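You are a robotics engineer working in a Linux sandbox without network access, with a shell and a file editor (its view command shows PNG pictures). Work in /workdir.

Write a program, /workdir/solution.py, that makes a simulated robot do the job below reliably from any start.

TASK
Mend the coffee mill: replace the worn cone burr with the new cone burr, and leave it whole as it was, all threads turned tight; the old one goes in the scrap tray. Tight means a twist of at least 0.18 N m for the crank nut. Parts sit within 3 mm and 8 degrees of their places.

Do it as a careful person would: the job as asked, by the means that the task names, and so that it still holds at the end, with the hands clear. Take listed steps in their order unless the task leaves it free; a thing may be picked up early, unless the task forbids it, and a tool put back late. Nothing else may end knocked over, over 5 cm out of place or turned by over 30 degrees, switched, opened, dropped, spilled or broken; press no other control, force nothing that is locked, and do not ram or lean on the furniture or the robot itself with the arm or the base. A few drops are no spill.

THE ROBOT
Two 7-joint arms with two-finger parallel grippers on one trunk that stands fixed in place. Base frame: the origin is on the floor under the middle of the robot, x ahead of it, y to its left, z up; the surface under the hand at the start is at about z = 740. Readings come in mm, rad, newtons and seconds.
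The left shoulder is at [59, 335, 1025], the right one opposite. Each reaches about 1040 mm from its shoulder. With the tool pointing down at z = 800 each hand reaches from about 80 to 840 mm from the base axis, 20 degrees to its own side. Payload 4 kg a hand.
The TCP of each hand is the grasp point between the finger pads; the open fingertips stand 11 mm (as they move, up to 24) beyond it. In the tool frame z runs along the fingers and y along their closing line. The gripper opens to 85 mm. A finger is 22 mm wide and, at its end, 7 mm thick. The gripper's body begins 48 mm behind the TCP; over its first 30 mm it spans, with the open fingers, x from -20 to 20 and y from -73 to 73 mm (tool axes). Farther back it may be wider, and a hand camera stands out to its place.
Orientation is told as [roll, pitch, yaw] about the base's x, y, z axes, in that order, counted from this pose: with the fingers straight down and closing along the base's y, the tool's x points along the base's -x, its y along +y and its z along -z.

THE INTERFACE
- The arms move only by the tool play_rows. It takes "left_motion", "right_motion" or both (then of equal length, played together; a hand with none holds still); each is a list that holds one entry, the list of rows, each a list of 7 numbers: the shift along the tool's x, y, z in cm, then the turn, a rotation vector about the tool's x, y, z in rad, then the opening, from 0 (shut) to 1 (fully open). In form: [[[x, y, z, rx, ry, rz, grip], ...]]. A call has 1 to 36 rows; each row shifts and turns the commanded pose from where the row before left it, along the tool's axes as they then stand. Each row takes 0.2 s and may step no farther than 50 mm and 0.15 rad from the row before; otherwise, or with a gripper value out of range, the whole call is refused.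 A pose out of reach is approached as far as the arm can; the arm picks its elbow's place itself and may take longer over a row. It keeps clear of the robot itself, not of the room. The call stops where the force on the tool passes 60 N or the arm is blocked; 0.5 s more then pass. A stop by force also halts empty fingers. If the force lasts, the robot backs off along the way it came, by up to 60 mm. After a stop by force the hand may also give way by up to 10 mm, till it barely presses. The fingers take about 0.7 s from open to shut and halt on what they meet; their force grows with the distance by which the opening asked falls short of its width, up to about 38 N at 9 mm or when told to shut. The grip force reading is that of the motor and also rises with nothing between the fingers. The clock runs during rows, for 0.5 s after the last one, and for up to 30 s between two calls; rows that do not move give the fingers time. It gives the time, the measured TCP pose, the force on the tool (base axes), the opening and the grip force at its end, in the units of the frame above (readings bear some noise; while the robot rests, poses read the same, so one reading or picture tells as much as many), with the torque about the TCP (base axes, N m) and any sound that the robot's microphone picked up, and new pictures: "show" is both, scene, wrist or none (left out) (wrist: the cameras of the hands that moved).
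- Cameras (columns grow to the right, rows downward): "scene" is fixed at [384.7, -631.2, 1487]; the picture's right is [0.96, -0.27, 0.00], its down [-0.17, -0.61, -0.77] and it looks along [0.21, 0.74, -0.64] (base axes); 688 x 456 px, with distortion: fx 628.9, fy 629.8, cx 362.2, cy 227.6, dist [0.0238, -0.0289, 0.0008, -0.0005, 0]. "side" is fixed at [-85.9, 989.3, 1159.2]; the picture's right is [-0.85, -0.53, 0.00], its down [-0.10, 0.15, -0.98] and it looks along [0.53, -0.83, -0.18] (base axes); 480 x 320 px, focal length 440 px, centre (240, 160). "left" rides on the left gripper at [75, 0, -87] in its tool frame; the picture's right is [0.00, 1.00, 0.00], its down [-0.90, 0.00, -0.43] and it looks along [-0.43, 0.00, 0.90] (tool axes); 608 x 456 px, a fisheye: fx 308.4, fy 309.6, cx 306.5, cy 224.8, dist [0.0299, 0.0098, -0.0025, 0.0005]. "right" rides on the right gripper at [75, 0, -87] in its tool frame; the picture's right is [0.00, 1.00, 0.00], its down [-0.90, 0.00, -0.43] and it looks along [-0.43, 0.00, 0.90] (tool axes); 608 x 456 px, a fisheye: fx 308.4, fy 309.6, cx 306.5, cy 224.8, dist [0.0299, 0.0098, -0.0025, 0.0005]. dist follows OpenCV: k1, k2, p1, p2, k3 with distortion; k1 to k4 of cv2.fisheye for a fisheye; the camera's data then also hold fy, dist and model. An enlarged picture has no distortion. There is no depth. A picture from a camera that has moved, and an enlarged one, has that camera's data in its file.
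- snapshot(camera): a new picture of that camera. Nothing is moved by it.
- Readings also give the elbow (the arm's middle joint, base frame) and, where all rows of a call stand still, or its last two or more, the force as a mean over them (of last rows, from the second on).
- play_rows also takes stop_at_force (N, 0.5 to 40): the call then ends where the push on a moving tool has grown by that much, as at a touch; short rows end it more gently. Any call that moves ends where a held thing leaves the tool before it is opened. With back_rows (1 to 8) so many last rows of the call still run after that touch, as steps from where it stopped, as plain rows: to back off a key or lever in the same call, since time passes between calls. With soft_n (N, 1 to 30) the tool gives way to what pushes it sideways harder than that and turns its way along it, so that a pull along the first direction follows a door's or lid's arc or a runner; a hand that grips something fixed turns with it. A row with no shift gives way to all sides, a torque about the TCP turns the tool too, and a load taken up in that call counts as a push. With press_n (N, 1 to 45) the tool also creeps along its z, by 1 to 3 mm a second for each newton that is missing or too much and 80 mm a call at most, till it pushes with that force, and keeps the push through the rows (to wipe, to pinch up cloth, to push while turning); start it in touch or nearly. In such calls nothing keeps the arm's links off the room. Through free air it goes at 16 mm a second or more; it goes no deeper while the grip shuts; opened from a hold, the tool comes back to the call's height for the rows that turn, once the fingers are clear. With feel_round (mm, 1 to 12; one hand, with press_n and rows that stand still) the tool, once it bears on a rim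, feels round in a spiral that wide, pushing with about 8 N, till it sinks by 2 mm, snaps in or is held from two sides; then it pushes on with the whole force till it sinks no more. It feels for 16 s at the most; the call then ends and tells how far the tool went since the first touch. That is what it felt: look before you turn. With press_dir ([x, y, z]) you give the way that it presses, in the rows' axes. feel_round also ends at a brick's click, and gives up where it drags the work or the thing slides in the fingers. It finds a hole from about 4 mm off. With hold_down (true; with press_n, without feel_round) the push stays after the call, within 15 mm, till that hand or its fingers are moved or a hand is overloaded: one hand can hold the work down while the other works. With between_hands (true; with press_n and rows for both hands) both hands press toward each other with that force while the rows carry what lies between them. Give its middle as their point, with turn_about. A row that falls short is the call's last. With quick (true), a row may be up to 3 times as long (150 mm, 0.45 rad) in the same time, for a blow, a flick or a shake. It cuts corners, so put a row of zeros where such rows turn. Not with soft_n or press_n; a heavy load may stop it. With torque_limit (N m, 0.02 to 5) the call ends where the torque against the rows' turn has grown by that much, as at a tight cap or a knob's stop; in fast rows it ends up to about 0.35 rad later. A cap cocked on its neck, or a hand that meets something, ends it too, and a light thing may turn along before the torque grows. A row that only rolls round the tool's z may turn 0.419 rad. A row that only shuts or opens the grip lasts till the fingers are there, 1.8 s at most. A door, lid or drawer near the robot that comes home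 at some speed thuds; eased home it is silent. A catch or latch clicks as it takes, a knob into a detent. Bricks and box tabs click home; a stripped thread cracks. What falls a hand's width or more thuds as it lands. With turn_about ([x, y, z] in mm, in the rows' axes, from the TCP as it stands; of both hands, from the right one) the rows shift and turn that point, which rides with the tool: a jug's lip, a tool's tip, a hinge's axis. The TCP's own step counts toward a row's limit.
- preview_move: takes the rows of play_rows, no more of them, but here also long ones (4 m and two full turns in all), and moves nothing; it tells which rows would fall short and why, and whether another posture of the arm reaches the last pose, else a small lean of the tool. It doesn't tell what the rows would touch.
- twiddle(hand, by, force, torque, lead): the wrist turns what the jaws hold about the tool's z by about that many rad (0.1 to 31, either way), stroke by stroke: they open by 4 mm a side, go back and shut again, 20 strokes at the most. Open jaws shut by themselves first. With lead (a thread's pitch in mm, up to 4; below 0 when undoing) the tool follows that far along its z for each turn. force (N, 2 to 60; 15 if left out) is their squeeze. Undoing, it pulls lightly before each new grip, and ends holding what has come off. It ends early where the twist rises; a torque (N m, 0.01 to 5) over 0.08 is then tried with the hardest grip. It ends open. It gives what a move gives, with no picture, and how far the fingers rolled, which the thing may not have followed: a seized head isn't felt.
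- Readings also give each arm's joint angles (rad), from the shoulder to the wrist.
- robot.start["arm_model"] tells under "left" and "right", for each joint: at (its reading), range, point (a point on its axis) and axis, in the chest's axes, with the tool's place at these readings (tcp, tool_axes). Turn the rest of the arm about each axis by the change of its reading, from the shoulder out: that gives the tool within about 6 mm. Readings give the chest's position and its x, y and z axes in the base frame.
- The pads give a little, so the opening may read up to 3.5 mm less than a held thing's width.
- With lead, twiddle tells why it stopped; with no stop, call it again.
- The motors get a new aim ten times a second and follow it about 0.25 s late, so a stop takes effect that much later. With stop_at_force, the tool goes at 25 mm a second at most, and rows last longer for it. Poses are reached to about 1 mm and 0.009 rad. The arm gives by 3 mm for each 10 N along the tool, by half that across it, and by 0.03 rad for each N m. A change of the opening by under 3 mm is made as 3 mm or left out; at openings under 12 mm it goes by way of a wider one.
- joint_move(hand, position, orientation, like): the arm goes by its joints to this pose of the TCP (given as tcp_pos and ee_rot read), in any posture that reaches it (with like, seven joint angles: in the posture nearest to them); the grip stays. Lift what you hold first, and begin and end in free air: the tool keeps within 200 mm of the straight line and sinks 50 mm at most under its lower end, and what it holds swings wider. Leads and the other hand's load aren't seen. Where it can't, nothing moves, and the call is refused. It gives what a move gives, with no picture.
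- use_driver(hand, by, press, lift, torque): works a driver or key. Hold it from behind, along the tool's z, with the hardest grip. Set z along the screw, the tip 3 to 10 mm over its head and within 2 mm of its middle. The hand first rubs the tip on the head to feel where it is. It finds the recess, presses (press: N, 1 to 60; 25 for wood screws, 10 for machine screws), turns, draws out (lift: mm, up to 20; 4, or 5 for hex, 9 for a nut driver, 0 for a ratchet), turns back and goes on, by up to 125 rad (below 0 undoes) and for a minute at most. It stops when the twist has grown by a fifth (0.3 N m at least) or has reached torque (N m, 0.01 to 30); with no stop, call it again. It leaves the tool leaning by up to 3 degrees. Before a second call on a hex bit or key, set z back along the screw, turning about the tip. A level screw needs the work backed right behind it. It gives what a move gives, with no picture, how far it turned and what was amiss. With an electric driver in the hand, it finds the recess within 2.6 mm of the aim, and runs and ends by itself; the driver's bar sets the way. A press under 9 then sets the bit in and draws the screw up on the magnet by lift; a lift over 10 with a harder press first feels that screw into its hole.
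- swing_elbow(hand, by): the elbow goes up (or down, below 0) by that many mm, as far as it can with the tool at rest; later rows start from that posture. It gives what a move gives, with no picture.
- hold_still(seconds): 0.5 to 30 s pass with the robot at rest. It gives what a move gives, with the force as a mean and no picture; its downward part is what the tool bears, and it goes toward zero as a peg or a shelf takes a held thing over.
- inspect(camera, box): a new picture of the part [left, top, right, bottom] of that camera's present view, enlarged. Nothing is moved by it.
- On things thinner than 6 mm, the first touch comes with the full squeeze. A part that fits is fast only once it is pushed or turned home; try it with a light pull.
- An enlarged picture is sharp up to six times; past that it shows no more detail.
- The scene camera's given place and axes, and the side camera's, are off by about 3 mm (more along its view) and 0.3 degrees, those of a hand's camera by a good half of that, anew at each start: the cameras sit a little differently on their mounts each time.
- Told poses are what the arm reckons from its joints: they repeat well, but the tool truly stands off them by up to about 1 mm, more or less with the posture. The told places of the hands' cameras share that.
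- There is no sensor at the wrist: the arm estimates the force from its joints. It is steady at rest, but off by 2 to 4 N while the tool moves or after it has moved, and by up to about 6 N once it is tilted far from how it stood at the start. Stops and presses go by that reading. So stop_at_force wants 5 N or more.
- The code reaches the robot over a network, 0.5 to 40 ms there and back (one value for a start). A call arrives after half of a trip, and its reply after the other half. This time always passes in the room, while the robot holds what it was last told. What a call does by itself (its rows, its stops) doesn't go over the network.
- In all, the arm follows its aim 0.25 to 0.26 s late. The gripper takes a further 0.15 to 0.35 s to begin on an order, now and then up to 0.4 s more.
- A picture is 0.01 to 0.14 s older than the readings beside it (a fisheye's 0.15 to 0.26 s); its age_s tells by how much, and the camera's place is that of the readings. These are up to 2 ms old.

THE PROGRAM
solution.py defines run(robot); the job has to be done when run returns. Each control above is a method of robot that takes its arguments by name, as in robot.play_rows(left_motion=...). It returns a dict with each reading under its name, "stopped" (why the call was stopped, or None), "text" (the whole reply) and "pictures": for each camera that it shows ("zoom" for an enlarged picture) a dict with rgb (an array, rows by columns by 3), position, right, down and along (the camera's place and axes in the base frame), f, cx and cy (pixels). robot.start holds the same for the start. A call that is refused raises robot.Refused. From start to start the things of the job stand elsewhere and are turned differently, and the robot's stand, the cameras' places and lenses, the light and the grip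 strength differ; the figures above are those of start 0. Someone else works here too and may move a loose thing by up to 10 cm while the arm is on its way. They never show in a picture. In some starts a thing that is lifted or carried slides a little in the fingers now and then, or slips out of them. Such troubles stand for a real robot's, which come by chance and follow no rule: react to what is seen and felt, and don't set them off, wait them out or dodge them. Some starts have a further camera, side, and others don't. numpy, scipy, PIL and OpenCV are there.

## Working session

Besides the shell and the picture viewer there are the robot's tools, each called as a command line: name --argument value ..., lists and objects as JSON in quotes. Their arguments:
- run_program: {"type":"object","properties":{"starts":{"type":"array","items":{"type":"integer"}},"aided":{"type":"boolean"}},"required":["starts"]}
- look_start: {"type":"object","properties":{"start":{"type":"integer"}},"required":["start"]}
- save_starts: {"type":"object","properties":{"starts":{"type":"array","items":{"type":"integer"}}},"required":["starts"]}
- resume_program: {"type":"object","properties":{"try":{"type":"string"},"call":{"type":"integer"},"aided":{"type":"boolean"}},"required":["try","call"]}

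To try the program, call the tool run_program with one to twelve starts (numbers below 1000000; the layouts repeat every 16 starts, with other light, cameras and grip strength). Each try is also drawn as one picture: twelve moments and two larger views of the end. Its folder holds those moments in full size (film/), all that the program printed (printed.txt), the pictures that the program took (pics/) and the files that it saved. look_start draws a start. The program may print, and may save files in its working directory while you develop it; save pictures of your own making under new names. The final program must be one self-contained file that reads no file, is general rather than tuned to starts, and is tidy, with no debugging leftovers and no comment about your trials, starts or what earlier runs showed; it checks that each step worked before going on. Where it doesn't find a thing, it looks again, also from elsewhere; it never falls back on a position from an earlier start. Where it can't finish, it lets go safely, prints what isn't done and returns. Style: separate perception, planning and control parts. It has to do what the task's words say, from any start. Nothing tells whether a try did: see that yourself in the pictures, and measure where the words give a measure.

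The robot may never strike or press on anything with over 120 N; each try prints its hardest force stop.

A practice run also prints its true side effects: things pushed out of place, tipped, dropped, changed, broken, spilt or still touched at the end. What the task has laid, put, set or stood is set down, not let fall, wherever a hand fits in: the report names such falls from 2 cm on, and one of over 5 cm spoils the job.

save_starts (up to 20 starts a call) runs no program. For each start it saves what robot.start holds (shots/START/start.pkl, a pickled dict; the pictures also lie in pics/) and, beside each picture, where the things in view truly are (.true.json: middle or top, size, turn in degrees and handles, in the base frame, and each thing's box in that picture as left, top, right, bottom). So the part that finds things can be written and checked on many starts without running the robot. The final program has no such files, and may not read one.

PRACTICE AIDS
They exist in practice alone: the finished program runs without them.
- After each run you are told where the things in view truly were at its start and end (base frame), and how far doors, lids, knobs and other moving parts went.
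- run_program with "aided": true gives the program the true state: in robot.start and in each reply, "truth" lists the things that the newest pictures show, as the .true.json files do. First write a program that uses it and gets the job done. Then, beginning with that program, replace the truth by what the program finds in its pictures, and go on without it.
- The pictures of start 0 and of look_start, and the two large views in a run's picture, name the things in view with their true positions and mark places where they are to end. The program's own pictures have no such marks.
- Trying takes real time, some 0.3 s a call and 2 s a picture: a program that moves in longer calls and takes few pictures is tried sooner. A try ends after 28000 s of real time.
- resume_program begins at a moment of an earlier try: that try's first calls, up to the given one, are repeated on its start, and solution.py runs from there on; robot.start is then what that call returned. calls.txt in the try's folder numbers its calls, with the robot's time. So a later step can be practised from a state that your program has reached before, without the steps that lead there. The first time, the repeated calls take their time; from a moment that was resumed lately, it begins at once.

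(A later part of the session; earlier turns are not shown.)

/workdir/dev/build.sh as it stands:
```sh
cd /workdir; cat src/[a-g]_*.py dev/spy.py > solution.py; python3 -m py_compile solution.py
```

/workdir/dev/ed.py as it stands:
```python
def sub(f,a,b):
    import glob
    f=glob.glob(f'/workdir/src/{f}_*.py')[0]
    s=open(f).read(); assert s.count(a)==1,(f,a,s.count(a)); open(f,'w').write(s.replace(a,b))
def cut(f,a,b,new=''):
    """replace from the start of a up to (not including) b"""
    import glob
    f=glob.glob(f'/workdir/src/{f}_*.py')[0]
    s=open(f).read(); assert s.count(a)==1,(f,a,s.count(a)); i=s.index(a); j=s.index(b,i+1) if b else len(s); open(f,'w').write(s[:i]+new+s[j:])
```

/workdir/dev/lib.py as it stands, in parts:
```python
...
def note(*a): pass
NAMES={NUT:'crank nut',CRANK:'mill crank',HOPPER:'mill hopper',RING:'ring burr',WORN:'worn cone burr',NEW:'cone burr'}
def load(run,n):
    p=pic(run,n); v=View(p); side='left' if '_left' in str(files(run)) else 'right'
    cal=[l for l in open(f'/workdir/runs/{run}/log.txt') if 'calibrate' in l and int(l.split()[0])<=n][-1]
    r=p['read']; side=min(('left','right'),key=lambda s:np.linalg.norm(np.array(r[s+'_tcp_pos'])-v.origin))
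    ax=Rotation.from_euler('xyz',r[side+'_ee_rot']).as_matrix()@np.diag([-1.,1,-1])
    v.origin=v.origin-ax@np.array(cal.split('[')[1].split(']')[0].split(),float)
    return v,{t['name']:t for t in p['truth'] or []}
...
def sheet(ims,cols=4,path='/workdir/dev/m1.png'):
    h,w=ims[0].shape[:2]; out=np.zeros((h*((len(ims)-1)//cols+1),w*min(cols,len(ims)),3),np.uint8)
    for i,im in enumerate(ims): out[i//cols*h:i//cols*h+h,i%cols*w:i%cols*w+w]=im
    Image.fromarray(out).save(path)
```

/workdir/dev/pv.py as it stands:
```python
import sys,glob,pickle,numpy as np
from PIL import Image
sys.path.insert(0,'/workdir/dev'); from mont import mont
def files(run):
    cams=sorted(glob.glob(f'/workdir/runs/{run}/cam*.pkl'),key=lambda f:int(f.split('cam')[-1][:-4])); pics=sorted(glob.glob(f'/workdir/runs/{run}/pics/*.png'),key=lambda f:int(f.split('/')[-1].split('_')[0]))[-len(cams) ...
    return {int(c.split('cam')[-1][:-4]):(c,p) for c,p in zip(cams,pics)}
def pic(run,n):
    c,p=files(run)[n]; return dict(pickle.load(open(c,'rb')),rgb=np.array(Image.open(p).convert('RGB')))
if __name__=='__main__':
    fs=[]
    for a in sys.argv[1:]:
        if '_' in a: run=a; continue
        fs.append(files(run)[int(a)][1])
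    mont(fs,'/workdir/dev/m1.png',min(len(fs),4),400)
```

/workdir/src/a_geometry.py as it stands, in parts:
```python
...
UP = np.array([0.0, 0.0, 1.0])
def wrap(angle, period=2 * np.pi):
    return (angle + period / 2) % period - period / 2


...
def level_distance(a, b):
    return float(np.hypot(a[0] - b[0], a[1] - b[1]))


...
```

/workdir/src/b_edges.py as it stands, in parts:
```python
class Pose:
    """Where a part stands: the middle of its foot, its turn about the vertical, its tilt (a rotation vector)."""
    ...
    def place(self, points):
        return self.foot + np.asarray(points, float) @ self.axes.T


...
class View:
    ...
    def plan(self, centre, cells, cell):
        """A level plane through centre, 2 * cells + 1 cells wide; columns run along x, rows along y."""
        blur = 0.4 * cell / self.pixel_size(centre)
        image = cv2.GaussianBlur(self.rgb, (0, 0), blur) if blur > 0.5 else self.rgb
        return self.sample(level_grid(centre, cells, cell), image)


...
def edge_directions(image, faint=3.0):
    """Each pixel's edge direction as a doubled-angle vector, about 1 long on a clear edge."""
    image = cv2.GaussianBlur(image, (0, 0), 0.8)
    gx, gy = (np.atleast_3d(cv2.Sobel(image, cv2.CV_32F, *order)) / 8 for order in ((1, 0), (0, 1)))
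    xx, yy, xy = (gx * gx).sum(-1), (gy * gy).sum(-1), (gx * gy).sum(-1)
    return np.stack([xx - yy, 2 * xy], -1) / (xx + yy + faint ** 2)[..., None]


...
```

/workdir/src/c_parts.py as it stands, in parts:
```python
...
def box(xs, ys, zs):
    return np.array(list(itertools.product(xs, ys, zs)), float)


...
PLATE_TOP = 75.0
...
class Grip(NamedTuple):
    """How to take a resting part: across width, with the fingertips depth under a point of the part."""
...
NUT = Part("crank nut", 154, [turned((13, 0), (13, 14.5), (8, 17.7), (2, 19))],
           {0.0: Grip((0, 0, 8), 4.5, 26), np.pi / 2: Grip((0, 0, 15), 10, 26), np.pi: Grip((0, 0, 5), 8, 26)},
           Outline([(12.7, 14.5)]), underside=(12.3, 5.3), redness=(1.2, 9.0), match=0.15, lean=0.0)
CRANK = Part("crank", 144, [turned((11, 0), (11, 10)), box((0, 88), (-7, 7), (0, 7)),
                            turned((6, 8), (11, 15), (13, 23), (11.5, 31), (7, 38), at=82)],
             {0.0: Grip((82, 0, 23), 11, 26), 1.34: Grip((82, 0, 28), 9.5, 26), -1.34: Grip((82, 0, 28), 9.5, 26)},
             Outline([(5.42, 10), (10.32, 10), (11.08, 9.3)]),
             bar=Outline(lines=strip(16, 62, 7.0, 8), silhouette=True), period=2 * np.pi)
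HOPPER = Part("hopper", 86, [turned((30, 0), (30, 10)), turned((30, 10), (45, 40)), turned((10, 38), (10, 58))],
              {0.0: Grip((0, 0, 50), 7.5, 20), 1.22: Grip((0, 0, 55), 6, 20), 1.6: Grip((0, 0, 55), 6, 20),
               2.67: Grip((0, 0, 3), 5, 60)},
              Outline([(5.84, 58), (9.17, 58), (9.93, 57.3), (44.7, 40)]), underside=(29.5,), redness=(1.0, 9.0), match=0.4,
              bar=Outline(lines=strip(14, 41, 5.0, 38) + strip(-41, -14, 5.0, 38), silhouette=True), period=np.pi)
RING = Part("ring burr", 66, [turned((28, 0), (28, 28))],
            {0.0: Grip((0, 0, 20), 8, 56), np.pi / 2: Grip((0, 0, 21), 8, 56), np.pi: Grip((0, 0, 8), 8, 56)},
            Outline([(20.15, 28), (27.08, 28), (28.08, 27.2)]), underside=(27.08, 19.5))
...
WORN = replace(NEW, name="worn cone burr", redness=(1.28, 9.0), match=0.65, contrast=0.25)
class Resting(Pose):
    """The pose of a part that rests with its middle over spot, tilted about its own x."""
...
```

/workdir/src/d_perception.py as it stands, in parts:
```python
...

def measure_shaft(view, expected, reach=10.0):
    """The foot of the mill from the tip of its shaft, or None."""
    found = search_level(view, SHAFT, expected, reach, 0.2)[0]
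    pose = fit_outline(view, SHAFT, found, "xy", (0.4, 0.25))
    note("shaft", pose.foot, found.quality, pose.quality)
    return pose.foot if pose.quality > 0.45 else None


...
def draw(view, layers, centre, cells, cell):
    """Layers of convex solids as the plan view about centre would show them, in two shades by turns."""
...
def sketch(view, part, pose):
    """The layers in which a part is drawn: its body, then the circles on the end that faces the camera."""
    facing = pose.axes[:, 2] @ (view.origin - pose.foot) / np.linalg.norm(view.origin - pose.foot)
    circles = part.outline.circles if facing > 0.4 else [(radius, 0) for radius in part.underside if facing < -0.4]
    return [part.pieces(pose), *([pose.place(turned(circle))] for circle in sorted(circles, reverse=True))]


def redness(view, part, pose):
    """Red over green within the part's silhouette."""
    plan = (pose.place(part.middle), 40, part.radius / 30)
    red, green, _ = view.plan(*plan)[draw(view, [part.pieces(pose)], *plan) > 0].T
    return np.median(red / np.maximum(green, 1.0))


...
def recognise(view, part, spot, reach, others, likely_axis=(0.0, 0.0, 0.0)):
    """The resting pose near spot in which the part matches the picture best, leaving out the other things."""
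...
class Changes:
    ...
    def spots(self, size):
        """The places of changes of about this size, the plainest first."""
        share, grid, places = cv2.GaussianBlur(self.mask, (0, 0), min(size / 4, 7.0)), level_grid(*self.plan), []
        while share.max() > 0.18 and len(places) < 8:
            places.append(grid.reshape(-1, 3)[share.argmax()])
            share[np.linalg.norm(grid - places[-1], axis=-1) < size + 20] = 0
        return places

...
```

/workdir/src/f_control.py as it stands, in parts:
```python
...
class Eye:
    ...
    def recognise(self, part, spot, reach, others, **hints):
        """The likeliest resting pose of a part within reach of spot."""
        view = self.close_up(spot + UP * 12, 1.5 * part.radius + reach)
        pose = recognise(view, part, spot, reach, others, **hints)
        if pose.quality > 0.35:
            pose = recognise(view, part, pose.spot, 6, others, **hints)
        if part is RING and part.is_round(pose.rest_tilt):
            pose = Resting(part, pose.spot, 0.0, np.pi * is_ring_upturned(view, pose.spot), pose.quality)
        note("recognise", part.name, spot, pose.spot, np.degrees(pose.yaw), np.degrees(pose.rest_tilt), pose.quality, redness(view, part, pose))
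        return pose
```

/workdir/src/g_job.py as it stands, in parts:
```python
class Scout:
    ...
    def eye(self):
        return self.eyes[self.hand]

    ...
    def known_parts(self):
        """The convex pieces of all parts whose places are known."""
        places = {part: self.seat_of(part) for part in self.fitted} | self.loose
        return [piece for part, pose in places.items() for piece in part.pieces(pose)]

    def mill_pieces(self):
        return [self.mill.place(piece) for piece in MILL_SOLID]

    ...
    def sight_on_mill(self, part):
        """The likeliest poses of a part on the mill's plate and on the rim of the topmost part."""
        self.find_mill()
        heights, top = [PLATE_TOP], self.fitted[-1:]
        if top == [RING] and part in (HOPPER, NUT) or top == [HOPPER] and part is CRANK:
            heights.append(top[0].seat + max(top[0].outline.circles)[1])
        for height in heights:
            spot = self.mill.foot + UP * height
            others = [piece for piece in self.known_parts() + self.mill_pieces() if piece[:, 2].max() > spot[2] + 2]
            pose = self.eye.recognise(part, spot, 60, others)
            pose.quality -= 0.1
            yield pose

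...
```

View /workdir/dev/m1.png

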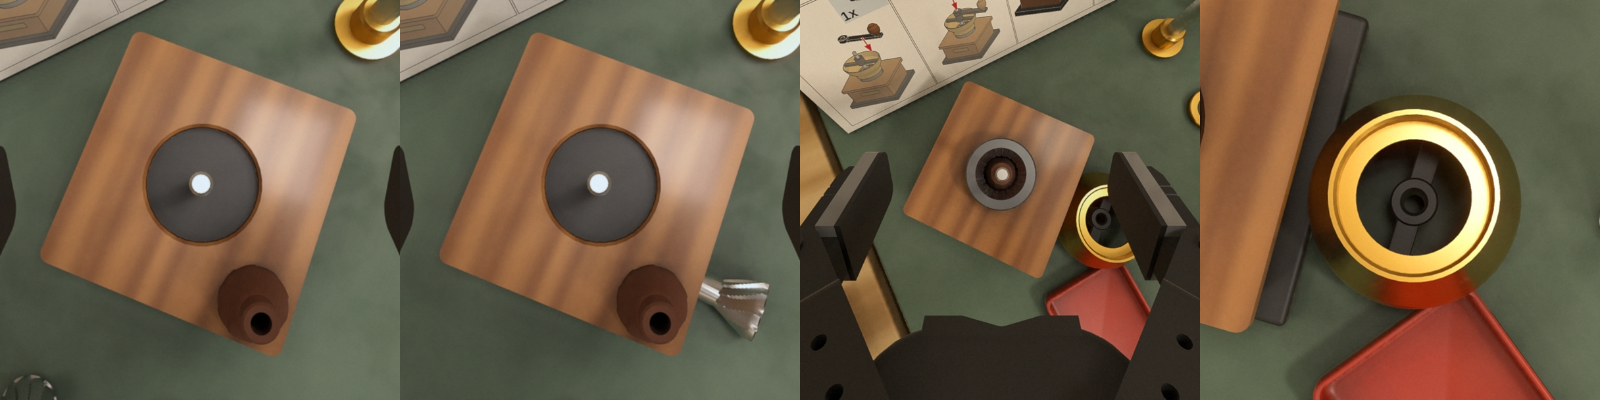

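```bash
cd /workdir/dev; python3 - <<'EOF'
from ed import *
sub('c','''               2.67: Grip((0, 0, 3), 5, 60)},''','''               2.67: Grip((0, 0, 3), 5, 60), np.pi: Grip((0, 0, 3), 5, 60)},''')
sub('g','pose = self.eye.recognise(part, spot, 60, others)','pose = self.eye.recognise(part, spot, 72, others)')
sub('d','''def measure_shaft(''','''def turned_to_knob(view, pose):
    """From above the two ends of a standing crank look alike; the knob is the redder one."""
    def knob_redness(option):
        red, green, _ = np.median(view.plan(option.place((82, 0, 34)), 3, 2.0), axis=(0, 1))
        return red / max(green, 1.0)

    return max((Resting(CRANK, pose.spot, pose.yaw + half, 0.0, pose.quality) for half in (0, np.pi)), key=knob_redness)


def measure_shaft(''')
sub('f','''        note("recognise", part.name''','''        if part is CRANK and pose.rest_tilt == 0:
            pose = turned_to_knob(view, pose)
        note("recognise", part.name''')
EOF
cat > t12.py <<'EOF'
from lib import *
import re
def test(run,part,lo,hi):
  for l in open(f'/workdir/runs/{run}/log.txt'):
    m=re.match(r'(\d+) \S+ recognise ([a-z ]+) \[(.*?)\]',l)
    if not m or m[2]!=part.name or not lo<=int(m[1])<=hi: continue
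    v,T=load(run,int(m[1])); t=T.get(NAMES[part]); s=np.array(m[3].split(),float)
    if not t or level_distance(t['centre'],s)>75: continue
    p=recognise(v,part,s,72 if s[2]>800 else part.radius+12,[]); p=recognise(v,part,p.spot,6,[])
    if part is CRANK and p.rest_tilt==0: p=turned_to_knob(v,p)
    print(m[1],p.spot.round(),round(np.degrees(wrap(p.yaw))),round(np.degrees(p.rest_tilt)),round(p.quality,2),t['centre'],t['yaw'],t['tilt'])
test('040_start34',CRANK,300,350); test('040_start36',CRANK,385,440); test('040_start37',HOPPER,140,160); test('040_start35',WORN,160,162)
EOF
python3 t12.py
```

```text
308 [299.  83. 740.] -19 0 0.71 [297.0, 80.0, 759.0] -20.0 0
309 [298.  83. 740.] -19 0 0.7 [297.0, 80.0, 759.0] -20.0 0
312 [299.  81. 740.] -20 0 0.76 [297.0, 80.0, 759.0] -20.0 0
341 [297.  85. 740.] -19 0 0.71 [296.0, 80.0, 759.0] -20.0 0
342 [297.  85. 740.] -19 0 0.72 [296.0, 80.0, 759.0] -20.0 0
345 [299.  81. 740.] -20 0 0.74 [296.0, 80.0, 759.0] -20.0 0
396 [312. -20. 739.] -63 0 0.81 [310.0, -20.0, 759.0] -61.0 0
397 [313. -20. 739.] -63 0 0.81 [310.0, -20.0, 759.0] -61.0 0
404 [311. -20. 739.] -60 0 0.75 [310.0, -20.0, 759.0] -61.0 0
429 [312. -20. 739.] -63 0 0.81 [310.0, -20.0, 759.0] -61.0 0
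430 [313. -19. 739.] -63 0 0.81 [310.0, -20.0, 759.0] -61.0 0
433 [311. -19. 739.] -60 0 0.75 [310.0, -20.0, 759.0] -61.0 0
153 [588. -51. 740.] 0 180 0.81 [585.0, -51.0, 769.0] -53.0 177
157 [585. -51. 740.] 0 180 0.79 [585.0, -51.0, 769.0] -53.0 177
161 [641.  37. 814.] -7 104 0.39 [614.0, 28.0, 834.0] -50.0 0
```

```bash
cd /workdir/dev; cat > t14.py <<'EOF'
from lib import *
v,T=load('040_start35',161); part=WORN
s=np.array([614.,28,813.85]); p=recognise(v,part,s,8,[]); print(p.spot,p.rest_tilt,p.quality,redness(v,part,p))
cell,cells,centre=part.radius/30,64,s+UP*12
im=np.uint8(v.plan(centre,cells,cell)); e=edge_directions(v.plan(centre,cells,cell))
pat=draw(v,sketch(v,part,Resting(part,s,0.,0.)),centre,cells,cell)
a=im.copy(); a[cv2.Canny(pat*2,50,100)>0]=(0,255,255)
sheet([cv2.resize(q,None,fx=3,fy=3) for q in (im,a,np.repeat(np.uint8(255*np.linalg.norm(e,axis=-1))[...,None],3,-1))],3)
print(v.origin, v.rgb.shape)
EOF
python3 t14.py
```

```text
[613.43333333  28.56666667 813.85      ] 0.0 0.7720898389816284 1.7476399
[ 674.25240775   24.00246796 1085.94564997] (608, 608, 3)
```

View /workdir/dev/m1.png

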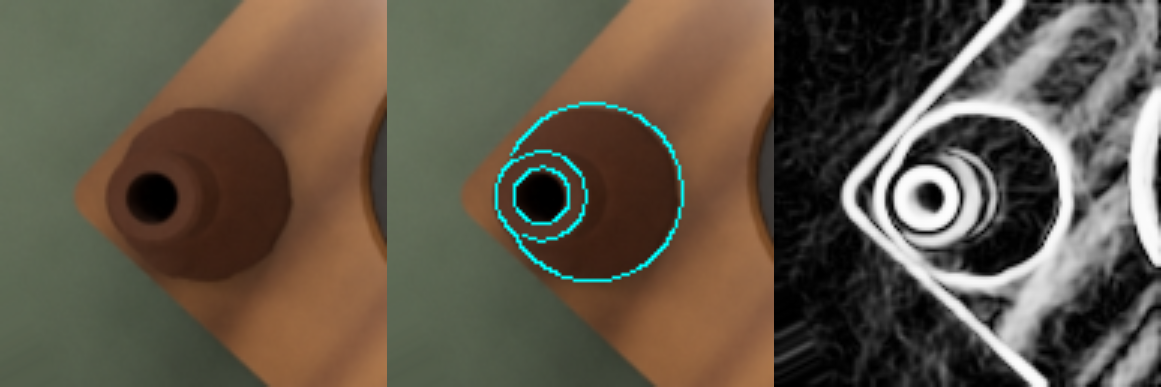

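```bash
cd /workdir/dev; python3 - <<'EOF'
from ed import *
cut('g','''        heights, top = [PLATE_TOP]''','''            pose.quality -= 0.1''','''        spots, top = list(self.mill.place(box((-36, 36), (-36, 36), [PLATE_TOP]))), self.fitted[-1:]
        if top == [RING] and part in (HOPPER, NUT) or top == [HOPPER] and part is CRANK:
            spots.append(self.mill.foot + UP * (top[0].seat + max(top[0].outline.circles)[1]))
        for spot in spots:
            others = [piece for piece in self.known_parts() + self.mill_pieces() if piece[:, 2].max() > spot[2] + 2]
            pose = self.eye.recognise(part, spot, 40, others)
''')
EOF
cat > t12.py <<'EOF'
from lib import *
import time
v,T=load('040_start35',161); mill=Pose([674.16,24.7,738.85],np.radians(-48))
for s in mill.place(box((-36,36),(-36,36),[75])):
    t=time.time(); p=recognise(v,WORN,s,40,[]); q=recognise(v,WORN,p.spot,6,[]); print(s.round(),p.spot.round(),round(p.quality,2),q.spot.round(),round(q.quality,2),time.time()-t)
EOF
python3 t12.py; sh build.sh; mkdir -p ../old/src_041; cp ../src/*.py ../old/src_041/
```

```text
[623.  27. 814.] [613.  28. 814.] 0.71 [614.  28. 814.] 0.78 0.5005917549133301
[677.  76. 814.] [705.  99. 814.] 0.33 [705.  99. 814.] 0.35 0.4701721668243408
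[671. -26. 814.] [670. -14. 814.] 0.27 [670. -13. 814.] 0.28 0.4779999256134033
[725.  22. 814.] [754.  43. 814.] 0.3 [754.  43. 814.] 0.31 0.45784521102905273
```

run_program --starts '[39,40,41,42,43,44,45,46,47,48,49,50]' --aided true

```text
start 39: the program ran to its end; ended at 948 s after 293 calls; force stops 0; side effects: none; picture: runs/041_start39/film.png
truly, at the start (base frame, mm): coffee mill middle [657.0, -6.0, 822.0], turned -82.0 degrees; cone burr middle [480.0, -37.0, 760.0], turned -96.0 degrees; ring burr middle [657.0, -6.0, 820.0], turned -82.0 degrees; mill hopper middle [657.0, -6.0, 855.0], turned -82.0 degrees; mill crank middle [663.0, -48.0, 903.0], turned -82.0 degrees; crank nut middle [657.0, -6.0, 903.0], turned -82.0 degrees; worn cone burr middle [657.0, -6.0, 826.0], turned -82.0 degrees; scrap tray top [516.0, 104.0, 744.0], turned -90.0 degrees; valve needle middle [611.0, 281.0, 798.0], turned -90.0 degrees; upper post middle [611.0, 328.0, 811.0], turned -90.0 degrees; tower shelf middle [421.0, 374.0, 760.0], turned -90.0 degrees; dome nut middle [341.0, 334.0, 749.0], turned -90.0 degrees; scrap tray middle [516.0, 104.0, 750.0], turned -90.0 degrees; upper post middle [611.0, 374.0, 811.0], turned -90.0 degrees; tower shelf middle [511.0, 374.0, 760.0], turned -90.0 degrees; shelf rest middle [466.0, 374.0, 747.0], turned -90.0 degrees
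truly, at the end (base frame, mm): coffee mill middle [657.0, -6.0, 822.0], turned -82.0 degrees; cone burr middle [658.0, -6.0, 826.0], turned -102.0 degrees; ring burr middle [658.0, -6.0, 820.0], turned -80.0 degrees; mill hopper middle [658.0, -6.0, 855.0], turned -80.0 degrees; mill crank middle [660.0, -48.0, 903.0], turned -86.0 degrees; crank nut middle [657.0, -6.0, 903.0], turned -99.0 degrees; worn cone burr middle [519.0, 104.0, 764.0], turned -67.0 degrees; scrap tray top [516.0, 104.0, 744.0], turned -90.0 degrees; scrap tray middle [516.0, 104.0, 750.0], turned -90.0 degrees; piston seal middle [531.0, -171.0, 744.0], turned -90.0 degrees; lower post middle [611.0, 466.0, 818.0], turned -90.0 degrees; lower post middle [611.0, 420.0, 818.0], turned -90.0 degrees; spacer ring middle [621.0, -171.0, 744.0], turned -90.0 degrees; tower shelf middle [421.0, 374.0, 760.0], turned -90.0 degrees; dome nut middle [341.0, 414.0, 749.0], turned -90.0 degrees; upper post middle [611.0, 374.0, 811.0], turned -90.0 degrees
The mill is mended.

start 40: the program ran to its end; ended at 989 s after 322 calls; force stops 0; side effects: none; picture: runs/041_start40/film.png
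truly, at the start (base frame, mm): coffee mill middle [652.0, 83.0, 822.0], turned -94.0 degrees; cone burr middle [446.0, -40.0, 760.0], turned -13.0 degrees; ring burr middle [652.0, 83.0, 820.0], turned -94.0 degrees; mill hopper middle [652.0, 83.0, 855.0], turned -94.0 degrees; mill crank middle [648.0, 41.0, 903.0], turned -94.0 degrees; crank nut middle [652.0, 83.0, 903.0], turned -94.0 degrees; worn cone burr middle [652.0, 83.0, 826.0], turned -94.0 degrees; scrap tray top [516.0, 104.0, 744.0], turned -90.0 degrees; tower shelf middle [421.0, 374.0, 760.0], turned -90.0 degrees; dome nut middle [341.0, 334.0, 749.0], turned -90.0 degrees; valve needle middle [611.0, 281.0, 798.0], turned -90.0 degrees; piston seal middle [531.0, -171.0, 744.0], turned -90.0 degrees; upper post middle [611.0, 328.0, 811.0], turned -90.0 degrees; piston seal middle [531.0, -256.0, 744.0], turned -90.0 degrees; tower shelf middle [511.0, 374.0, 760.0], turned -90.0 degrees; shelf rest middle [466.0, 374.0, 747.0], turned -90.0 degrees
truly, at the end (base frame, mm): coffee mill middle [652.0, 83.0, 822.0], turned -94.0 degrees; cone burr middle [652.0, 83.0, 826.0], turned 21.0 degrees; ring burr middle [652.0, 83.0, 820.0], turned -102.0 degrees; mill hopper middle [652.0, 83.0, 855.0], turned -95.0 degrees; mill crank middle [646.0, 42.0, 903.0], turned -98.0 degrees; crank nut middle [652.0, 83.0, 903.0], turned -131.0 degrees; worn cone burr middle [515.0, 102.0, 764.0], turned -97.0 degrees; scrap tray top [516.0, 104.0, 744.0], turned -90.0 degrees; scrap tray middle [516.0, 104.0, 750.0], turned -90.0 degrees; piston seal middle [531.0, -171.0, 744.0], turned -90.0 degrees; spacer ring middle [621.0, -171.0, 744.0], turned -90.0 degrees; valve needle middle [611.0,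 281.0, 798.0], turned -90.0 degrees; spare group head middle [606.0, -436.0, 819.0], turned -90.0 degrees; piston middle [716.0, -171.0, 804.0], turned -90.0 degrees; piston seal middle [531.0, -256.0, 744.0], turned -90.0 degrees; piston collar middle [621.0, -256.0, 748.0], turned -90.0 degrees
The mill is mended.

start 41: the program ran to its end; ended at 982 s after 298 calls; force stops 0; side effects: none; picture: runs/041_start41/film.png
truly, at the start (base frame, mm): coffee mill middle [686.0, 19.0, 822.0], turned -91.0 degrees; cone burr middle [481.0, 177.0, 760.0], turned 88.0 degrees; ring burr middle [686.0, 19.0, 820.0], turned -91.0 degrees; mill hopper middle [686.0, 19.0, 855.0], turned -91.0 degrees; mill crank middle [685.0, -23.0, 903.0], turned -91.0 degrees; crank nut middle [686.0, 19.0, 903.0], turned -91.0 degrees; worn cone burr middle [686.0, 19.0, 826.0], turned -91.0 degrees; scrap tray top [554.0, 90.0, 744.0], turned 95.0 degrees; piston seal middle [531.0, -121.0, 744.0], turned -90.0 degrees; piston seal middle [531.0, -206.0, 744.0], turned -90.0 degrees; spacer ring middle [621.0, -121.0, 744.0], turned -90.0 degrees; piston collar middle [621.0, -206.0, 748.0], turned -90.0 degrees; piston middle [716.0, -121.0, 804.0], turned -90.0 degrees; valve needle middle [611.0, 331.0, 798.0], turned -90.0 degrees; scrap tray middle [554.0, 90.0, 750.0], turned 95.0 degrees; cylinder liner middle [716.0, -211.0, 772.0], turned -90.0 degrees
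truly, at the end (base frame, mm): coffee mill middle [686.0, 19.0, 822.0], turned -91.0 degrees; cone burr middle [686.0, 19.0, 826.0], turned 41.0 degrees; ring burr middle [686.0, 19.0, 820.0], turned -88.0 degrees; mill hopper middle [686.0, 19.0, 855.0], turned -91.0 degrees; mill crank middle [683.0, -23.0, 903.0], turned -95.0 degrees; crank nut middle [686.0, 19.0, 903.0], turned -116.0 degrees; worn cone burr middle [556.0, 89.0, 764.0], turned -93.0 degrees; scrap tray top [554.0, 90.0, 744.0], turned 95.0 degrees; scrap tray middle [554.0, 90.0, 750.0], turned 95.0 degrees; piston seal middle [531.0, -121.0, 744.0], turned -90.0 degrees; spacer ring middle [621.0, -121.0, 744.0], turned -90.0 degrees; piston seal middle [531.0, -206.0, 744.0], turned -90.0 degrees; piston middle [716.0, -121.0, 804.0], turned -90.0 degrees; piston collar middle [621.0, -206.0, 748.0], turned -90.0 degrees; spare group head middle [606.0, -386.0, 819.0], turned -90.0 degrees; cylinder liner middle [716.0, -211.0, 772.0], turned -90.0 degrees
The mill is mended.

start 42: the program ran to its end; ended at 975 s after 301 calls; force stops 0; side effects: none; picture: runs/041_start42/film.png
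truly, at the start (base frame, mm): coffee mill middle [656.0, 93.0, 822.0], turned -81.0 degrees; cone burr middle [473.0, -7.0, 760.0], turned -89.0 degrees; ring burr middle [656.0, 93.0, 820.0], turned -81.0 degrees; mill hopper middle [656.0, 93.0, 855.0], turned -81.0 degrees; mill crank middle [663.0, 52.0, 903.0], turned -81.0 degrees; crank nut middle [656.0, 93.0, 903.0], turned -81.0 degrees; worn cone burr middle [656.0, 93.0, 826.0], turned -81.0 degrees; scrap tray top [516.0, 104.0, 744.0], turned -90.0 degrees; piston seal middle [531.0, -171.0, 744.0], turned -90.0 degrees; piston seal middle [531.0, -256.0, 744.0], turned -90.0 degrees; spacer ring middle [621.0, -171.0, 744.0], turned -90.0 degrees; piston collar middle [621.0, -256.0, 748.0], turned -90.0 degrees; piston middle [716.0, -171.0, 804.0], turned -90.0 degrees; valve needle middle [611.0, 281.0, 798.0], turned -90.0 degrees; scrap tray middle [516.0, 104.0, 750.0], turned -90.0 degrees; upper post middle [611.0, 328.0, 811.0], turned -90.0 degrees
truly, at the end (base frame, mm): coffee mill middle [656.0, 93.0, 822.0], turned -81.0 degrees; cone burr middle [657.0, 93.0, 826.0], turned -73.0 degrees; ring burr middle [657.0, 93.0, 820.0], turned -78.0 degrees; mill hopper middle [657.0, 93.0, 855.0], turned -82.0 degrees; mill crank middle [660.0, 52.0, 903.0], turned -85.0 degrees; crank nut middle [656.0, 93.0, 903.0], turned -110.0 degrees; worn cone burr middle [518.0, 104.0, 764.0], turned -88.0 degrees; scrap tray top [516.0, 104.0, 744.0], turned -90.0 degrees; scrap tray middle [516.0, 104.0, 750.0], turned -90.0 degrees; piston seal middle [531.0, -171.0, 744.0], turned -90.0 degrees; spacer ring middle [621.0, -171.0, 744.0], turned -90.0 degrees; valve needle middle [611.0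, 281.0, 798.0], turned -90.0 degrees; spare group head middle [606.0, -436.0, 819.0], turned -90.0 degrees; piston middle [716.0, -171.0, 804.0], turned -90.0 degrees; piston seal middle [531.0, -256.0, 744.0], turned -90.0 degrees; piston collar middle [621.0, -256.0, 748.0], turned -90.0 degrees
The mill is mended.

start 43: the program ran to its end; ended at 966 s after 300 calls; force stops 0; side effects: none; picture: runs/041_start43/film.png
truly, at the start (base frame, mm): coffee mill middle [703.0, -85.0, 822.0], turned -103.0 degrees; cone burr middle [567.0, 59.0, 760.0], turned -5.0 degrees; ring burr middle [703.0, -85.0, 820.0], turned -103.0 degrees; mill hopper middle [703.0, -85.0, 855.0], turned -103.0 degrees; mill crank middle [693.0, -126.0, 903.0], turned -103.0 degrees; crank nut middle [703.0, -85.0, 903.0], turned -103.0 degrees; worn cone burr middle [703.0, -85.0, 826.0], turned -103.0 degrees; scrap tray top [528.0, -76.0, 744.0], turned -69.0 degrees; piston seal middle [581.0, -221.0, 744.0], turned -90.0 degrees; piston seal middle [581.0, -306.0, 744.0], turned -90.0 degrees; valve needle middle [661.0, 231.0, 798.0], turned -90.0 degrees; scrap tray middle [528.0, -76.0, 750.0], turned -69.0 degrees; spacer ring middle [671.0, -221.0, 744.0], turned -90.0 degrees; piston collar middle [671.0, -306.0, 748.0], turned -90.0 degrees; dome nut middle [391.0, 284.0, 749.0], turned -90.0 degrees; tower shelf middle [471.0, 324.0, 760.0], turned -90.0 degrees
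truly, at the end (base frame, mm): coffee mill middle [703.0, -85.0, 822.0], turned -103.0 degrees; cone burr middle [703.0, -85.0, 826.0], turned -22.0 degrees; ring burr middle [703.0, -85.0, 820.0], turned -106.0 degrees; mill hopper middle [703.0, -85.0, 855.0], turned -104.0 degrees; mill crank middle [692.0, -125.0, 903.0], turned -105.0 degrees; crank nut middle [703.0, -85.0, 903.0], turned -130.0 degrees; worn cone burr middle [528.0, -74.0, 764.0], turned -86.0 degrees; scrap tray top [528.0, -76.0, 744.0], turned -69.0 degrees; scrap tray middle [528.0, -76.0, 750.0], turned -69.0 degrees; valve needle middle [661.0, 231.0, 798.0], turned -90.0 degrees; piston seal middle [581.0, -221.0, 744.0], turned -90.0 degrees; dome nut middle [391.0, 364.0, 749.0], turned -90.0 degrees; lower post middle [661.0, 416.0, 818.0], turned -90.0 degrees; tower base middle [586.0, 584.0, 761.0], turned -90.0 degrees; tower shelf middle [471.0, 324.0, 760.0], turned -90.0 degrees; upper post middle [661.0, 278.0, 811.0], turned -90.0 degrees
The mill is mended.

start 44: the program ran to its end; ended at 987 s after 313 calls; force stops 0; side effects: none; picture: runs/041_start44/film.png
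truly, at the start (base frame, mm): coffee mill middle [685.0, -74.0, 822.0], turned -81.0 degrees; cone burr middle [575.0, 76.0, 760.0], turned 50.0 degrees; ring burr middle [685.0, -74.0, 820.0], turned -81.0 degrees; mill hopper middle [685.0, -74.0, 855.0], turned -81.0 degrees; mill crank middle [692.0, -116.0, 903.0], turned -81.0 degrees; crank nut middle [685.0, -74.0, 903.0], turned -81.0 degrees; worn cone burr middle [685.0, -74.0, 826.0], turned -81.0 degrees; scrap tray top [525.0, -121.0, 744.0], turned -79.0 degrees; valve needle middle [661.0, 231.0, 798.0], turned -90.0 degrees; dome nut middle [391.0, 284.0, 749.0], turned -90.0 degrees; upper post middle [661.0, 278.0, 811.0], turned -90.0 degrees; tower shelf middle [471.0, 324.0, 760.0], turned -90.0 degrees; scrap tray middle [525.0, -121.0, 750.0], turned -79.0 degrees; piston seal middle [581.0, -306.0, 744.0], turned -90.0 degrees; piston seal middle [581.0, -221.0, 744.0], turned -90.0 degrees; tower shelf middle [561.0, 324.0, 760.0], turned -90.0 degrees
truly, at the end (base frame, mm): coffee mill middle [685.0, -74.0, 822.0], turned -81.0 degrees; cone burr middle [685.0, -74.0, 826.0], turned 42.0 degrees; ring burr middle [685.0, -74.0, 820.0], turned -78.0 degrees; mill hopper middle [685.0, -74.0, 855.0], turned -81.0 degrees; mill crank middle [689.0, -115.0, 903.0], turned -85.0 degrees; crank nut middle [685.0, -74.0, 903.0], turned -107.0 degrees; worn cone burr middle [527.0, -119.0, 764.0], turned -87.0 degrees; scrap tray top [525.0, -121.0, 744.0], turned -79.0 degrees; scrap tray middle [525.0, -121.0, 750.0], turned -79.0 degrees; valve needle middle [661.0, 231.0, 798.0], turned -90.0 degrees; piston seal middle [581.0, -221.0, 744.0], turned -90.0 degrees; dome nut middle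 [391.0, 364.0, 749.0], turned -90.0 degrees; lower post middle [661.0, 416.0, 818.0], turned -90.0 degrees; tower base middle [586.0, 584.0, 761.0], turned -90.0 degrees; tower shelf middle [471.0, 324.0, 760.0], turned -90.0 degrees; lower post middle [661.0, 370.0, 818.0], turned -90.0 degrees
The mill is mended.

start 45: the program ran to its end; ended at 971 s after 310 calls; force stops 0; side effects: none; picture: runs/041_start45/film.png
truly, at the start (base frame, mm): coffee mill middle [671.0, 53.0, 822.0], turned -99.0 degrees; cone burr middle [517.0, -96.0, 760.0], turned 55.0 degrees; ring burr middle [671.0, 53.0, 820.0], turned -99.0 degrees; mill hopper middle [671.0, 53.0, 855.0], turned -99.0 degrees; mill crank middle [664.0, 12.0, 903.0], turned -99.0 degrees; crank nut middle [671.0, 53.0, 903.0], turned -99.0 degrees; worn cone burr middle [671.0, 53.0, 826.0], turned -99.0 degrees; scrap tray top [484.0, -2.0, 744.0], turned -83.0 degrees; valve needle middle [611.0, 231.0, 798.0], turned -90.0 degrees; upper post middle [611.0, 278.0, 811.0], turned -90.0 degrees; tower shelf middle [421.0, 324.0, 760.0], turned -90.0 degrees; dome nut middle [341.0, 284.0, 749.0], turned -90.0 degrees; upper post middle [611.0, 324.0, 811.0], turned -90.0 degrees; tower shelf middle [511.0, 324.0, 760.0], turned -90.0 degrees; shelf rest middle [466.0, 324.0, 747.0], turned -90.0 degrees; lower post middle [611.0, 370.0, 818.0], turned -90.0 degrees
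truly, at the end (base frame, mm): coffee mill middle [671.0, 53.0, 822.0], turned -99.0 degrees; cone burr middle [672.0, 53.0, 826.0], turned 76.0 degrees; ring burr middle [671.0, 54.0, 820.0], turned -95.0 degrees; mill hopper middle [672.0, 53.0, 855.0], turned -99.0 degrees; mill crank middle [662.0, 12.0, 903.0], turned -104.0 degrees; crank nut middle [671.0, 53.0, 903.0], turned -125.0 degrees; worn cone burr middle [489.0, 1.0, 764.0], turned -107.0 degrees; scrap tray top [484.0, -2.0, 744.0], turned -83.0 degrees; scrap tray middle [484.0, -2.0, 750.0], turned -83.0 degrees; valve needle middle [611.0, 231.0, 798.0], turned -90.0 degrees; piston seal middle [531.0, -221.0, 744.0], turned -90.0 degrees; spare group head middle [606.0, -486.0, 819.0], turned -90.0 degrees; upper post middle [611.0, 278.0, 811.0], turned -90.0 degrees; spacer ring middle [621.0, -221.0, 744.0], turned -90.0 degrees; piston middle [716.0, -221.0, 804.0], turned -90.0 degrees; upper post middle [611.0, 324.0, 811.0], turned -90.0 degrees
The mill is mended.

start 46: the program ran to its end; ended at 1038 s after 344 calls; force stops 0; side effects: none; picture: runs/041_start46/film.png
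truly, at the start (base frame, mm): coffee mill middle [660.0, -12.0, 822.0], turned -88.0 degrees; cone burr middle [620.0, 139.0, 760.0], turned -170.0 degrees; ring burr middle [660.0, -12.0, 820.0], turned -88.0 degrees; mill hopper middle [660.0, -12.0, 855.0], turned -88.0 degrees; mill crank middle [662.0, -54.0, 903.0], turned -88.0 degrees; crank nut middle [660.0, -12.0, 903.0], turned -88.0 degrees; worn cone burr middle [660.0, -12.0, 826.0], turned -88.0 degrees; scrap tray top [502.0, -5.0, 744.0], turned -40.0 degrees; valve needle middle [611.0, 281.0, 798.0], turned -90.0 degrees; upper post middle [611.0, 328.0, 811.0], turned -90.0 degrees; tower shelf middle [421.0, 374.0, 760.0], turned -90.0 degrees; dome nut middle [341.0, 334.0, 749.0], turned -90.0 degrees; upper post middle [611.0, 374.0, 811.0], turned -90.0 degrees; piston seal middle [531.0, -171.0, 744.0], turned -90.0 degrees; tower shelf middle [511.0, 374.0, 760.0], turned -90.0 degrees; piston seal middle [531.0, -256.0, 744.0], turned -90.0 degrees
truly, at the end (base frame, mm): coffee mill middle [660.0, -12.0, 822.0], turned -88.0 degrees; cone burr middle [661.0, -12.0, 826.0], turned -174.0 degrees; ring burr middle [660.0, -12.0, 820.0], turned -93.0 degrees; mill hopper middle [660.0, -12.0, 855.0], turned -85.0 degrees; mill crank middle [660.0, -53.0, 903.0], turned -91.0 degrees; crank nut middle [660.0, -12.0, 903.0], turned -107.0 degrees; worn cone burr middle [503.0, -4.0, 764.0], turned -77.0 degrees; scrap tray top [502.0, -5.0, 744.0], turned -40.0 degrees; scrap tray middle [502.0, -5.0, 750.0], turned -40.0 degrees; piston seal middle [531.0, -171.0, 744.0], turned -90.0 degrees; lower post middle [611.0, 466.0, 818.0], turned -90.0 degrees; lower post middle [611.0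, 420.0, 818.0], turned -90.0 degrees; spacer ring middle [621.0, -171.0, 744.0], turned -90.0 degrees; tower shelf middle [421.0, 374.0, 760.0], turned -90.0 degrees; dome nut middle [341.0, 414.0, 749.0], turned -90.0 degrees; upper post middle [611.0, 374.0, 811.0], turned -90.0 degrees
The mill is mended.

start 47: the program ran to its end; ended at 1011 s after 343 calls; force stops 0; side effects: none; picture: runs/041_start47/film.png
truly, at the start (base frame, mm): coffee mill middle [665.0, -97.0, 822.0], turned -85.0 degrees; cone burr middle [585.0, 74.0, 760.0], turned -50.0 degrees; ring burr middle [665.0, -97.0, 820.0], turned -85.0 degrees; mill hopper middle [665.0, -97.0, 855.0], turned -85.0 degrees; mill crank middle [668.0, -139.0, 903.0], turned -85.0 degrees; crank nut middle [665.0, -97.0, 903.0], turned -85.0 degrees; worn cone burr middle [665.0, -97.0, 826.0], turned -85.0 degrees; scrap tray top [470.0, -23.0, 744.0], turned -96.0 degrees; piston seal middle [531.0, -306.0, 744.0], turned -90.0 degrees; piston seal middle [531.0, -221.0, 744.0], turned -90.0 degrees; valve needle middle [611.0, 231.0, 798.0], turned -90.0 degrees; piston collar middle [621.0, -306.0, 748.0], turned -90.0 degrees; upper post middle [611.0, 278.0, 811.0], turned -90.0 degrees; spacer ring middle [621.0, -221.0, 744.0], turned -90.0 degrees; spare group head middle [606.0, -486.0, 819.0], turned -90.0 degrees; scrap tray middle [470.0, -23.0, 750.0], turned -96.0 degrees
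truly, at the end (base frame, mm): coffee mill middle [665.0, -97.0, 822.0], turned -85.0 degrees; cone burr middle [665.0, -97.0, 826.0], turned -61.0 degrees; ring burr middle [664.0, -97.0, 820.0], turned -81.0 degrees; mill hopper middle [665.0, -97.0, 855.0], turned -83.0 degrees; mill crank middle [666.0, -139.0, 903.0], turned -88.0 degrees; crank nut middle [665.0, -97.0, 903.0], turned -100.0 degrees; worn cone burr middle [471.0, -22.0, 764.0], turned -75.0 degrees; scrap tray top [470.0, -23.0, 744.0], turned -96.0 degrees; scrap tray middle [470.0, -23.0, 750.0], turned -96.0 degrees; valve needle middle [611.0, 231.0, 798.0], turned -90.0 degrees; lower post middle [611.0, 416.0, 818.0], turned -90.0 degrees; piston seal middle [531.0, -221.0, 744.0], turned -90.0 degrees; tower base middle [536.0, 584.0, 761.0], turned -90.0 degrees; lower post middle [611.0, 370.0, 818.0], turned -90.0 degrees; upper post middle [611.0, 278.0, 811.0], turned -90.0 degrees; spacer ring middle [621.0, -221.0, 744.0], turned -90.0 degrees
The mill is mended.

start 48: the program ran to its end; ended at 976 s after 304 calls; force stops 0; side effects: none; picture: runs/041_start48/film.png
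truly, at the start (base frame, mm): coffee mill middle [678.0, 29.0, 822.0], turned -72.0 degrees; cone burr middle [634.0, -106.0, 760.0], turned 164.0 degrees; ring burr middle [678.0, 29.0, 820.0], turned -72.0 degrees; mill hopper middle [678.0, 29.0, 855.0], turned -72.0 degrees; mill crank middle [691.0, -11.0, 903.0], turned -72.0 degrees; crank nut middle [678.0, 29.0, 903.0], turned -72.0 degrees; worn cone burr middle [678.0, 29.0, 826.0], turned -72.0 degrees; scrap tray top [516.0, 54.0, 744.0], turned -90.0 degrees; piston seal middle [531.0, -221.0, 744.0], turned -90.0 degrees; valve needle middle [611.0, 231.0, 798.0], turned -90.0 degrees; upper post middle [611.0, 278.0, 811.0], turned -90.0 degrees; piston seal middle [531.0, -306.0, 744.0], turned -90.0 degrees; tower shelf middle [421.0, 324.0, 760.0], turned -90.0 degrees; dome nut middle [341.0, 284.0, 749.0], turned -90.0 degrees; upper post middle [611.0, 324.0, 811.0], turned -90.0 degrees; spacer ring middle [621.0, -221.0, 744.0], turned -90.0 degrees
truly, at the end (base frame, mm): coffee mill middle [678.0, 29.0, 822.0], turned -72.0 degrees; cone burr middle [678.0, 29.0, 826.0], turned 173.0 degrees; ring burr middle [678.0, 28.0, 820.0], turned -75.0 degrees; mill hopper middle [678.0, 29.0, 855.0], turned -70.0 degrees; mill crank middle [689.0, -12.0, 903.0], turned -75.0 degrees; crank nut middle [678.0, 29.0, 903.0], turned -93.0 degrees; worn cone burr middle [519.0, 54.0, 764.0], turned -71.0 degrees; scrap tray top [516.0, 54.0, 744.0], turned -90.0 degrees; scrap tray middle [516.0, 54.0, 750.0], turned -90.0 degrees; valve needle middle [611.0, 231.0, 798.0], turned -90.0 degrees; piston seal middle [531.0, -221.0, 744.0], turned -90.0 degrees; spare group head middle [606.0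, -486.0, 819.0], turned -90.0 degrees; upper post middle [611.0, 278.0, 811.0], turned -90.0 degrees; spacer ring middle [621.0, -221.0, 744.0], turned -90.0 degrees; piston middle [716.0, -221.0, 804.0], turned -90.0 degrees; upper post middle [611.0, 324.0, 811.0], turned -90.0 degrees
The mill is mended.

start 49: the program ran to its end; ended at 1068 s after 343 calls; force stops 0; side effects: none; picture: runs/041_start49/film.png
truly, at the start (base frame, mm): coffee mill middle [678.0, -30.0, 822.0], turned -145.0 degrees; cone burr middle [514.0, -56.0, 760.0], turned 49.0 degrees; ring burr middle [678.0, -30.0, 820.0], turned -145.0 degrees; mill hopper middle [678.0, -30.0, 855.0], turned -145.0 degrees; mill crank middle [644.0, -54.0, 903.0], turned -145.0 degrees; crank nut middle [678.0, -30.0, 903.0], turned -145.0 degrees; worn cone burr middle [678.0, -30.0, 826.0], turned -145.0 degrees; scrap tray top [516.0, 54.0, 744.0], turned -90.0 degrees; valve needle middle [611.0, 231.0, 798.0], turned -90.0 degrees; upper post middle [611.0, 278.0, 811.0], turned -90.0 degrees; tower shelf middle [421.0, 324.0, 760.0], turned -90.0 degrees; upper post middle [611.0, 324.0, 811.0], turned -90.0 degrees; dome nut middle [341.0, 284.0, 749.0], turned -90.0 degrees; tower shelf middle [511.0, 324.0, 760.0], turned -90.0 degrees; shelf rest middle [466.0, 324.0, 747.0], turned -90.0 degrees; lower post middle [611.0, 370.0, 818.0], turned -90.0 degrees
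truly, at the end (base frame, mm): coffee mill middle [678.0, -30.0, 822.0], turned -145.0 degrees; cone burr middle [679.0, -30.0, 826.0], turned 47.0 degrees; ring burr middle [679.0, -30.0, 820.0], turned -144.0 degrees; mill hopper middle [679.0, -30.0, 855.0], turned -142.0 degrees; mill crank middle [643.0, -52.0, 903.0], turned -149.0 degrees; crank nut middle [678.0, -30.0, 903.0], turned -160.0 degrees; worn cone burr middle [518.0, 55.0, 764.0], turned -130.0 degrees; scrap tray top [516.0, 54.0, 744.0], turned -90.0 degrees; scrap tray middle [516.0, 54.0, 750.0], turned -90.0 degrees; valve needle middle [611.0, 231.0, 798.0], turned -90.0 degrees; lower post middle [611.0, 416.0, 818.0], turned -90.0 degrees; tower base middle [536.0, 584.0, 761.0], turned -90.0 degrees; piston seal middle [531.0, -221.0, 744.0], turned -90.0 degrees; lower post middle [611.0, 370.0, 818.0], turned -90.0 degrees; upper post middle [611.0, 278.0, 811.0], turned -90.0 degrees; tower shelf middle [421.0, 324.0, 760.0], turned -90.0 degrees
The mill is mended.

start 50: the program ran to its end; ended at 1033 s after 326 calls; force stops 0; side effects: none; picture: runs/041_start50/film.png
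truly, at the start (base frame, mm): coffee mill middle [641.0, 39.0, 822.0], turned -69.0 degrees; cone burr middle [500.0, -150.0, 760.0], turned 129.0 degrees; ring burr middle [641.0, 39.0, 820.0], turned -69.0 degrees; mill hopper middle [641.0, 39.0, 855.0], turned -69.0 degrees; mill crank middle [656.0, 0.0, 903.0], turned -69.0 degrees; crank nut middle [641.0, 39.0, 903.0], turned -69.0 degrees; worn cone burr middle [641.0, 39.0, 826.0], turned -69.0 degrees; scrap tray top [485.0, -6.0, 744.0], turned 98.0 degrees; valve needle middle [611.0, 231.0, 798.0], turned -90.0 degrees; tower shelf middle [421.0, 324.0, 760.0], turned -90.0 degrees; upper post middle [611.0, 278.0, 811.0], turned -90.0 degrees; dome nut middle [341.0, 284.0, 749.0], turned -90.0 degrees; tower shelf middle [511.0, 324.0, 760.0], turned -90.0 degrees; shelf rest middle [466.0, 324.0, 747.0], turned -90.0 degrees; upper post middle [611.0, 324.0, 811.0], turned -90.0 degrees; lower post middle [611.0, 370.0, 818.0], turned -90.0 degrees
truly, at the end (base frame, mm): coffee mill middle [641.0, 39.0, 822.0], turned -69.0 degrees; cone burr middle [641.0, 39.0, 826.0], turned 147.0 degrees; ring burr middle [641.0, 40.0, 820.0], turned -73.0 degrees; mill hopper middle [641.0, 39.0, 855.0], turned -68.0 degrees; mill crank middle [653.0, 0.0, 903.0], turned -73.0 degrees; crank nut middle [641.0, 39.0, 903.0], turned -98.0 degrees; worn cone burr middle [486.0, -4.0, 764.0], turned -81.0 degrees; scrap tray top [485.0, -6.0, 744.0], turned 98.0 degrees; scrap tray middle [485.0, -6.0, 750.0], turned 98.0 degrees; valve needle middle [611.0, 231.0, 798.0], turned -90.0 degrees; piston seal middle [531.0, -221.0, 744.0], turned -90.0 degrees; spare group head middle [606.0, -486.0, 819.0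], turned -90.0 degrees; upper post middle [611.0, 278.0, 811.0], turned -90.0 degrees; spacer ring middle [621.0, -221.0, 744.0], turned -90.0 degrees; piston middle [716.0, -221.0, 804.0], turned -90.0 degrees; upper post middle [611.0, 324.0, 811.0], turned -90.0 degrees
The mill is mended.
```

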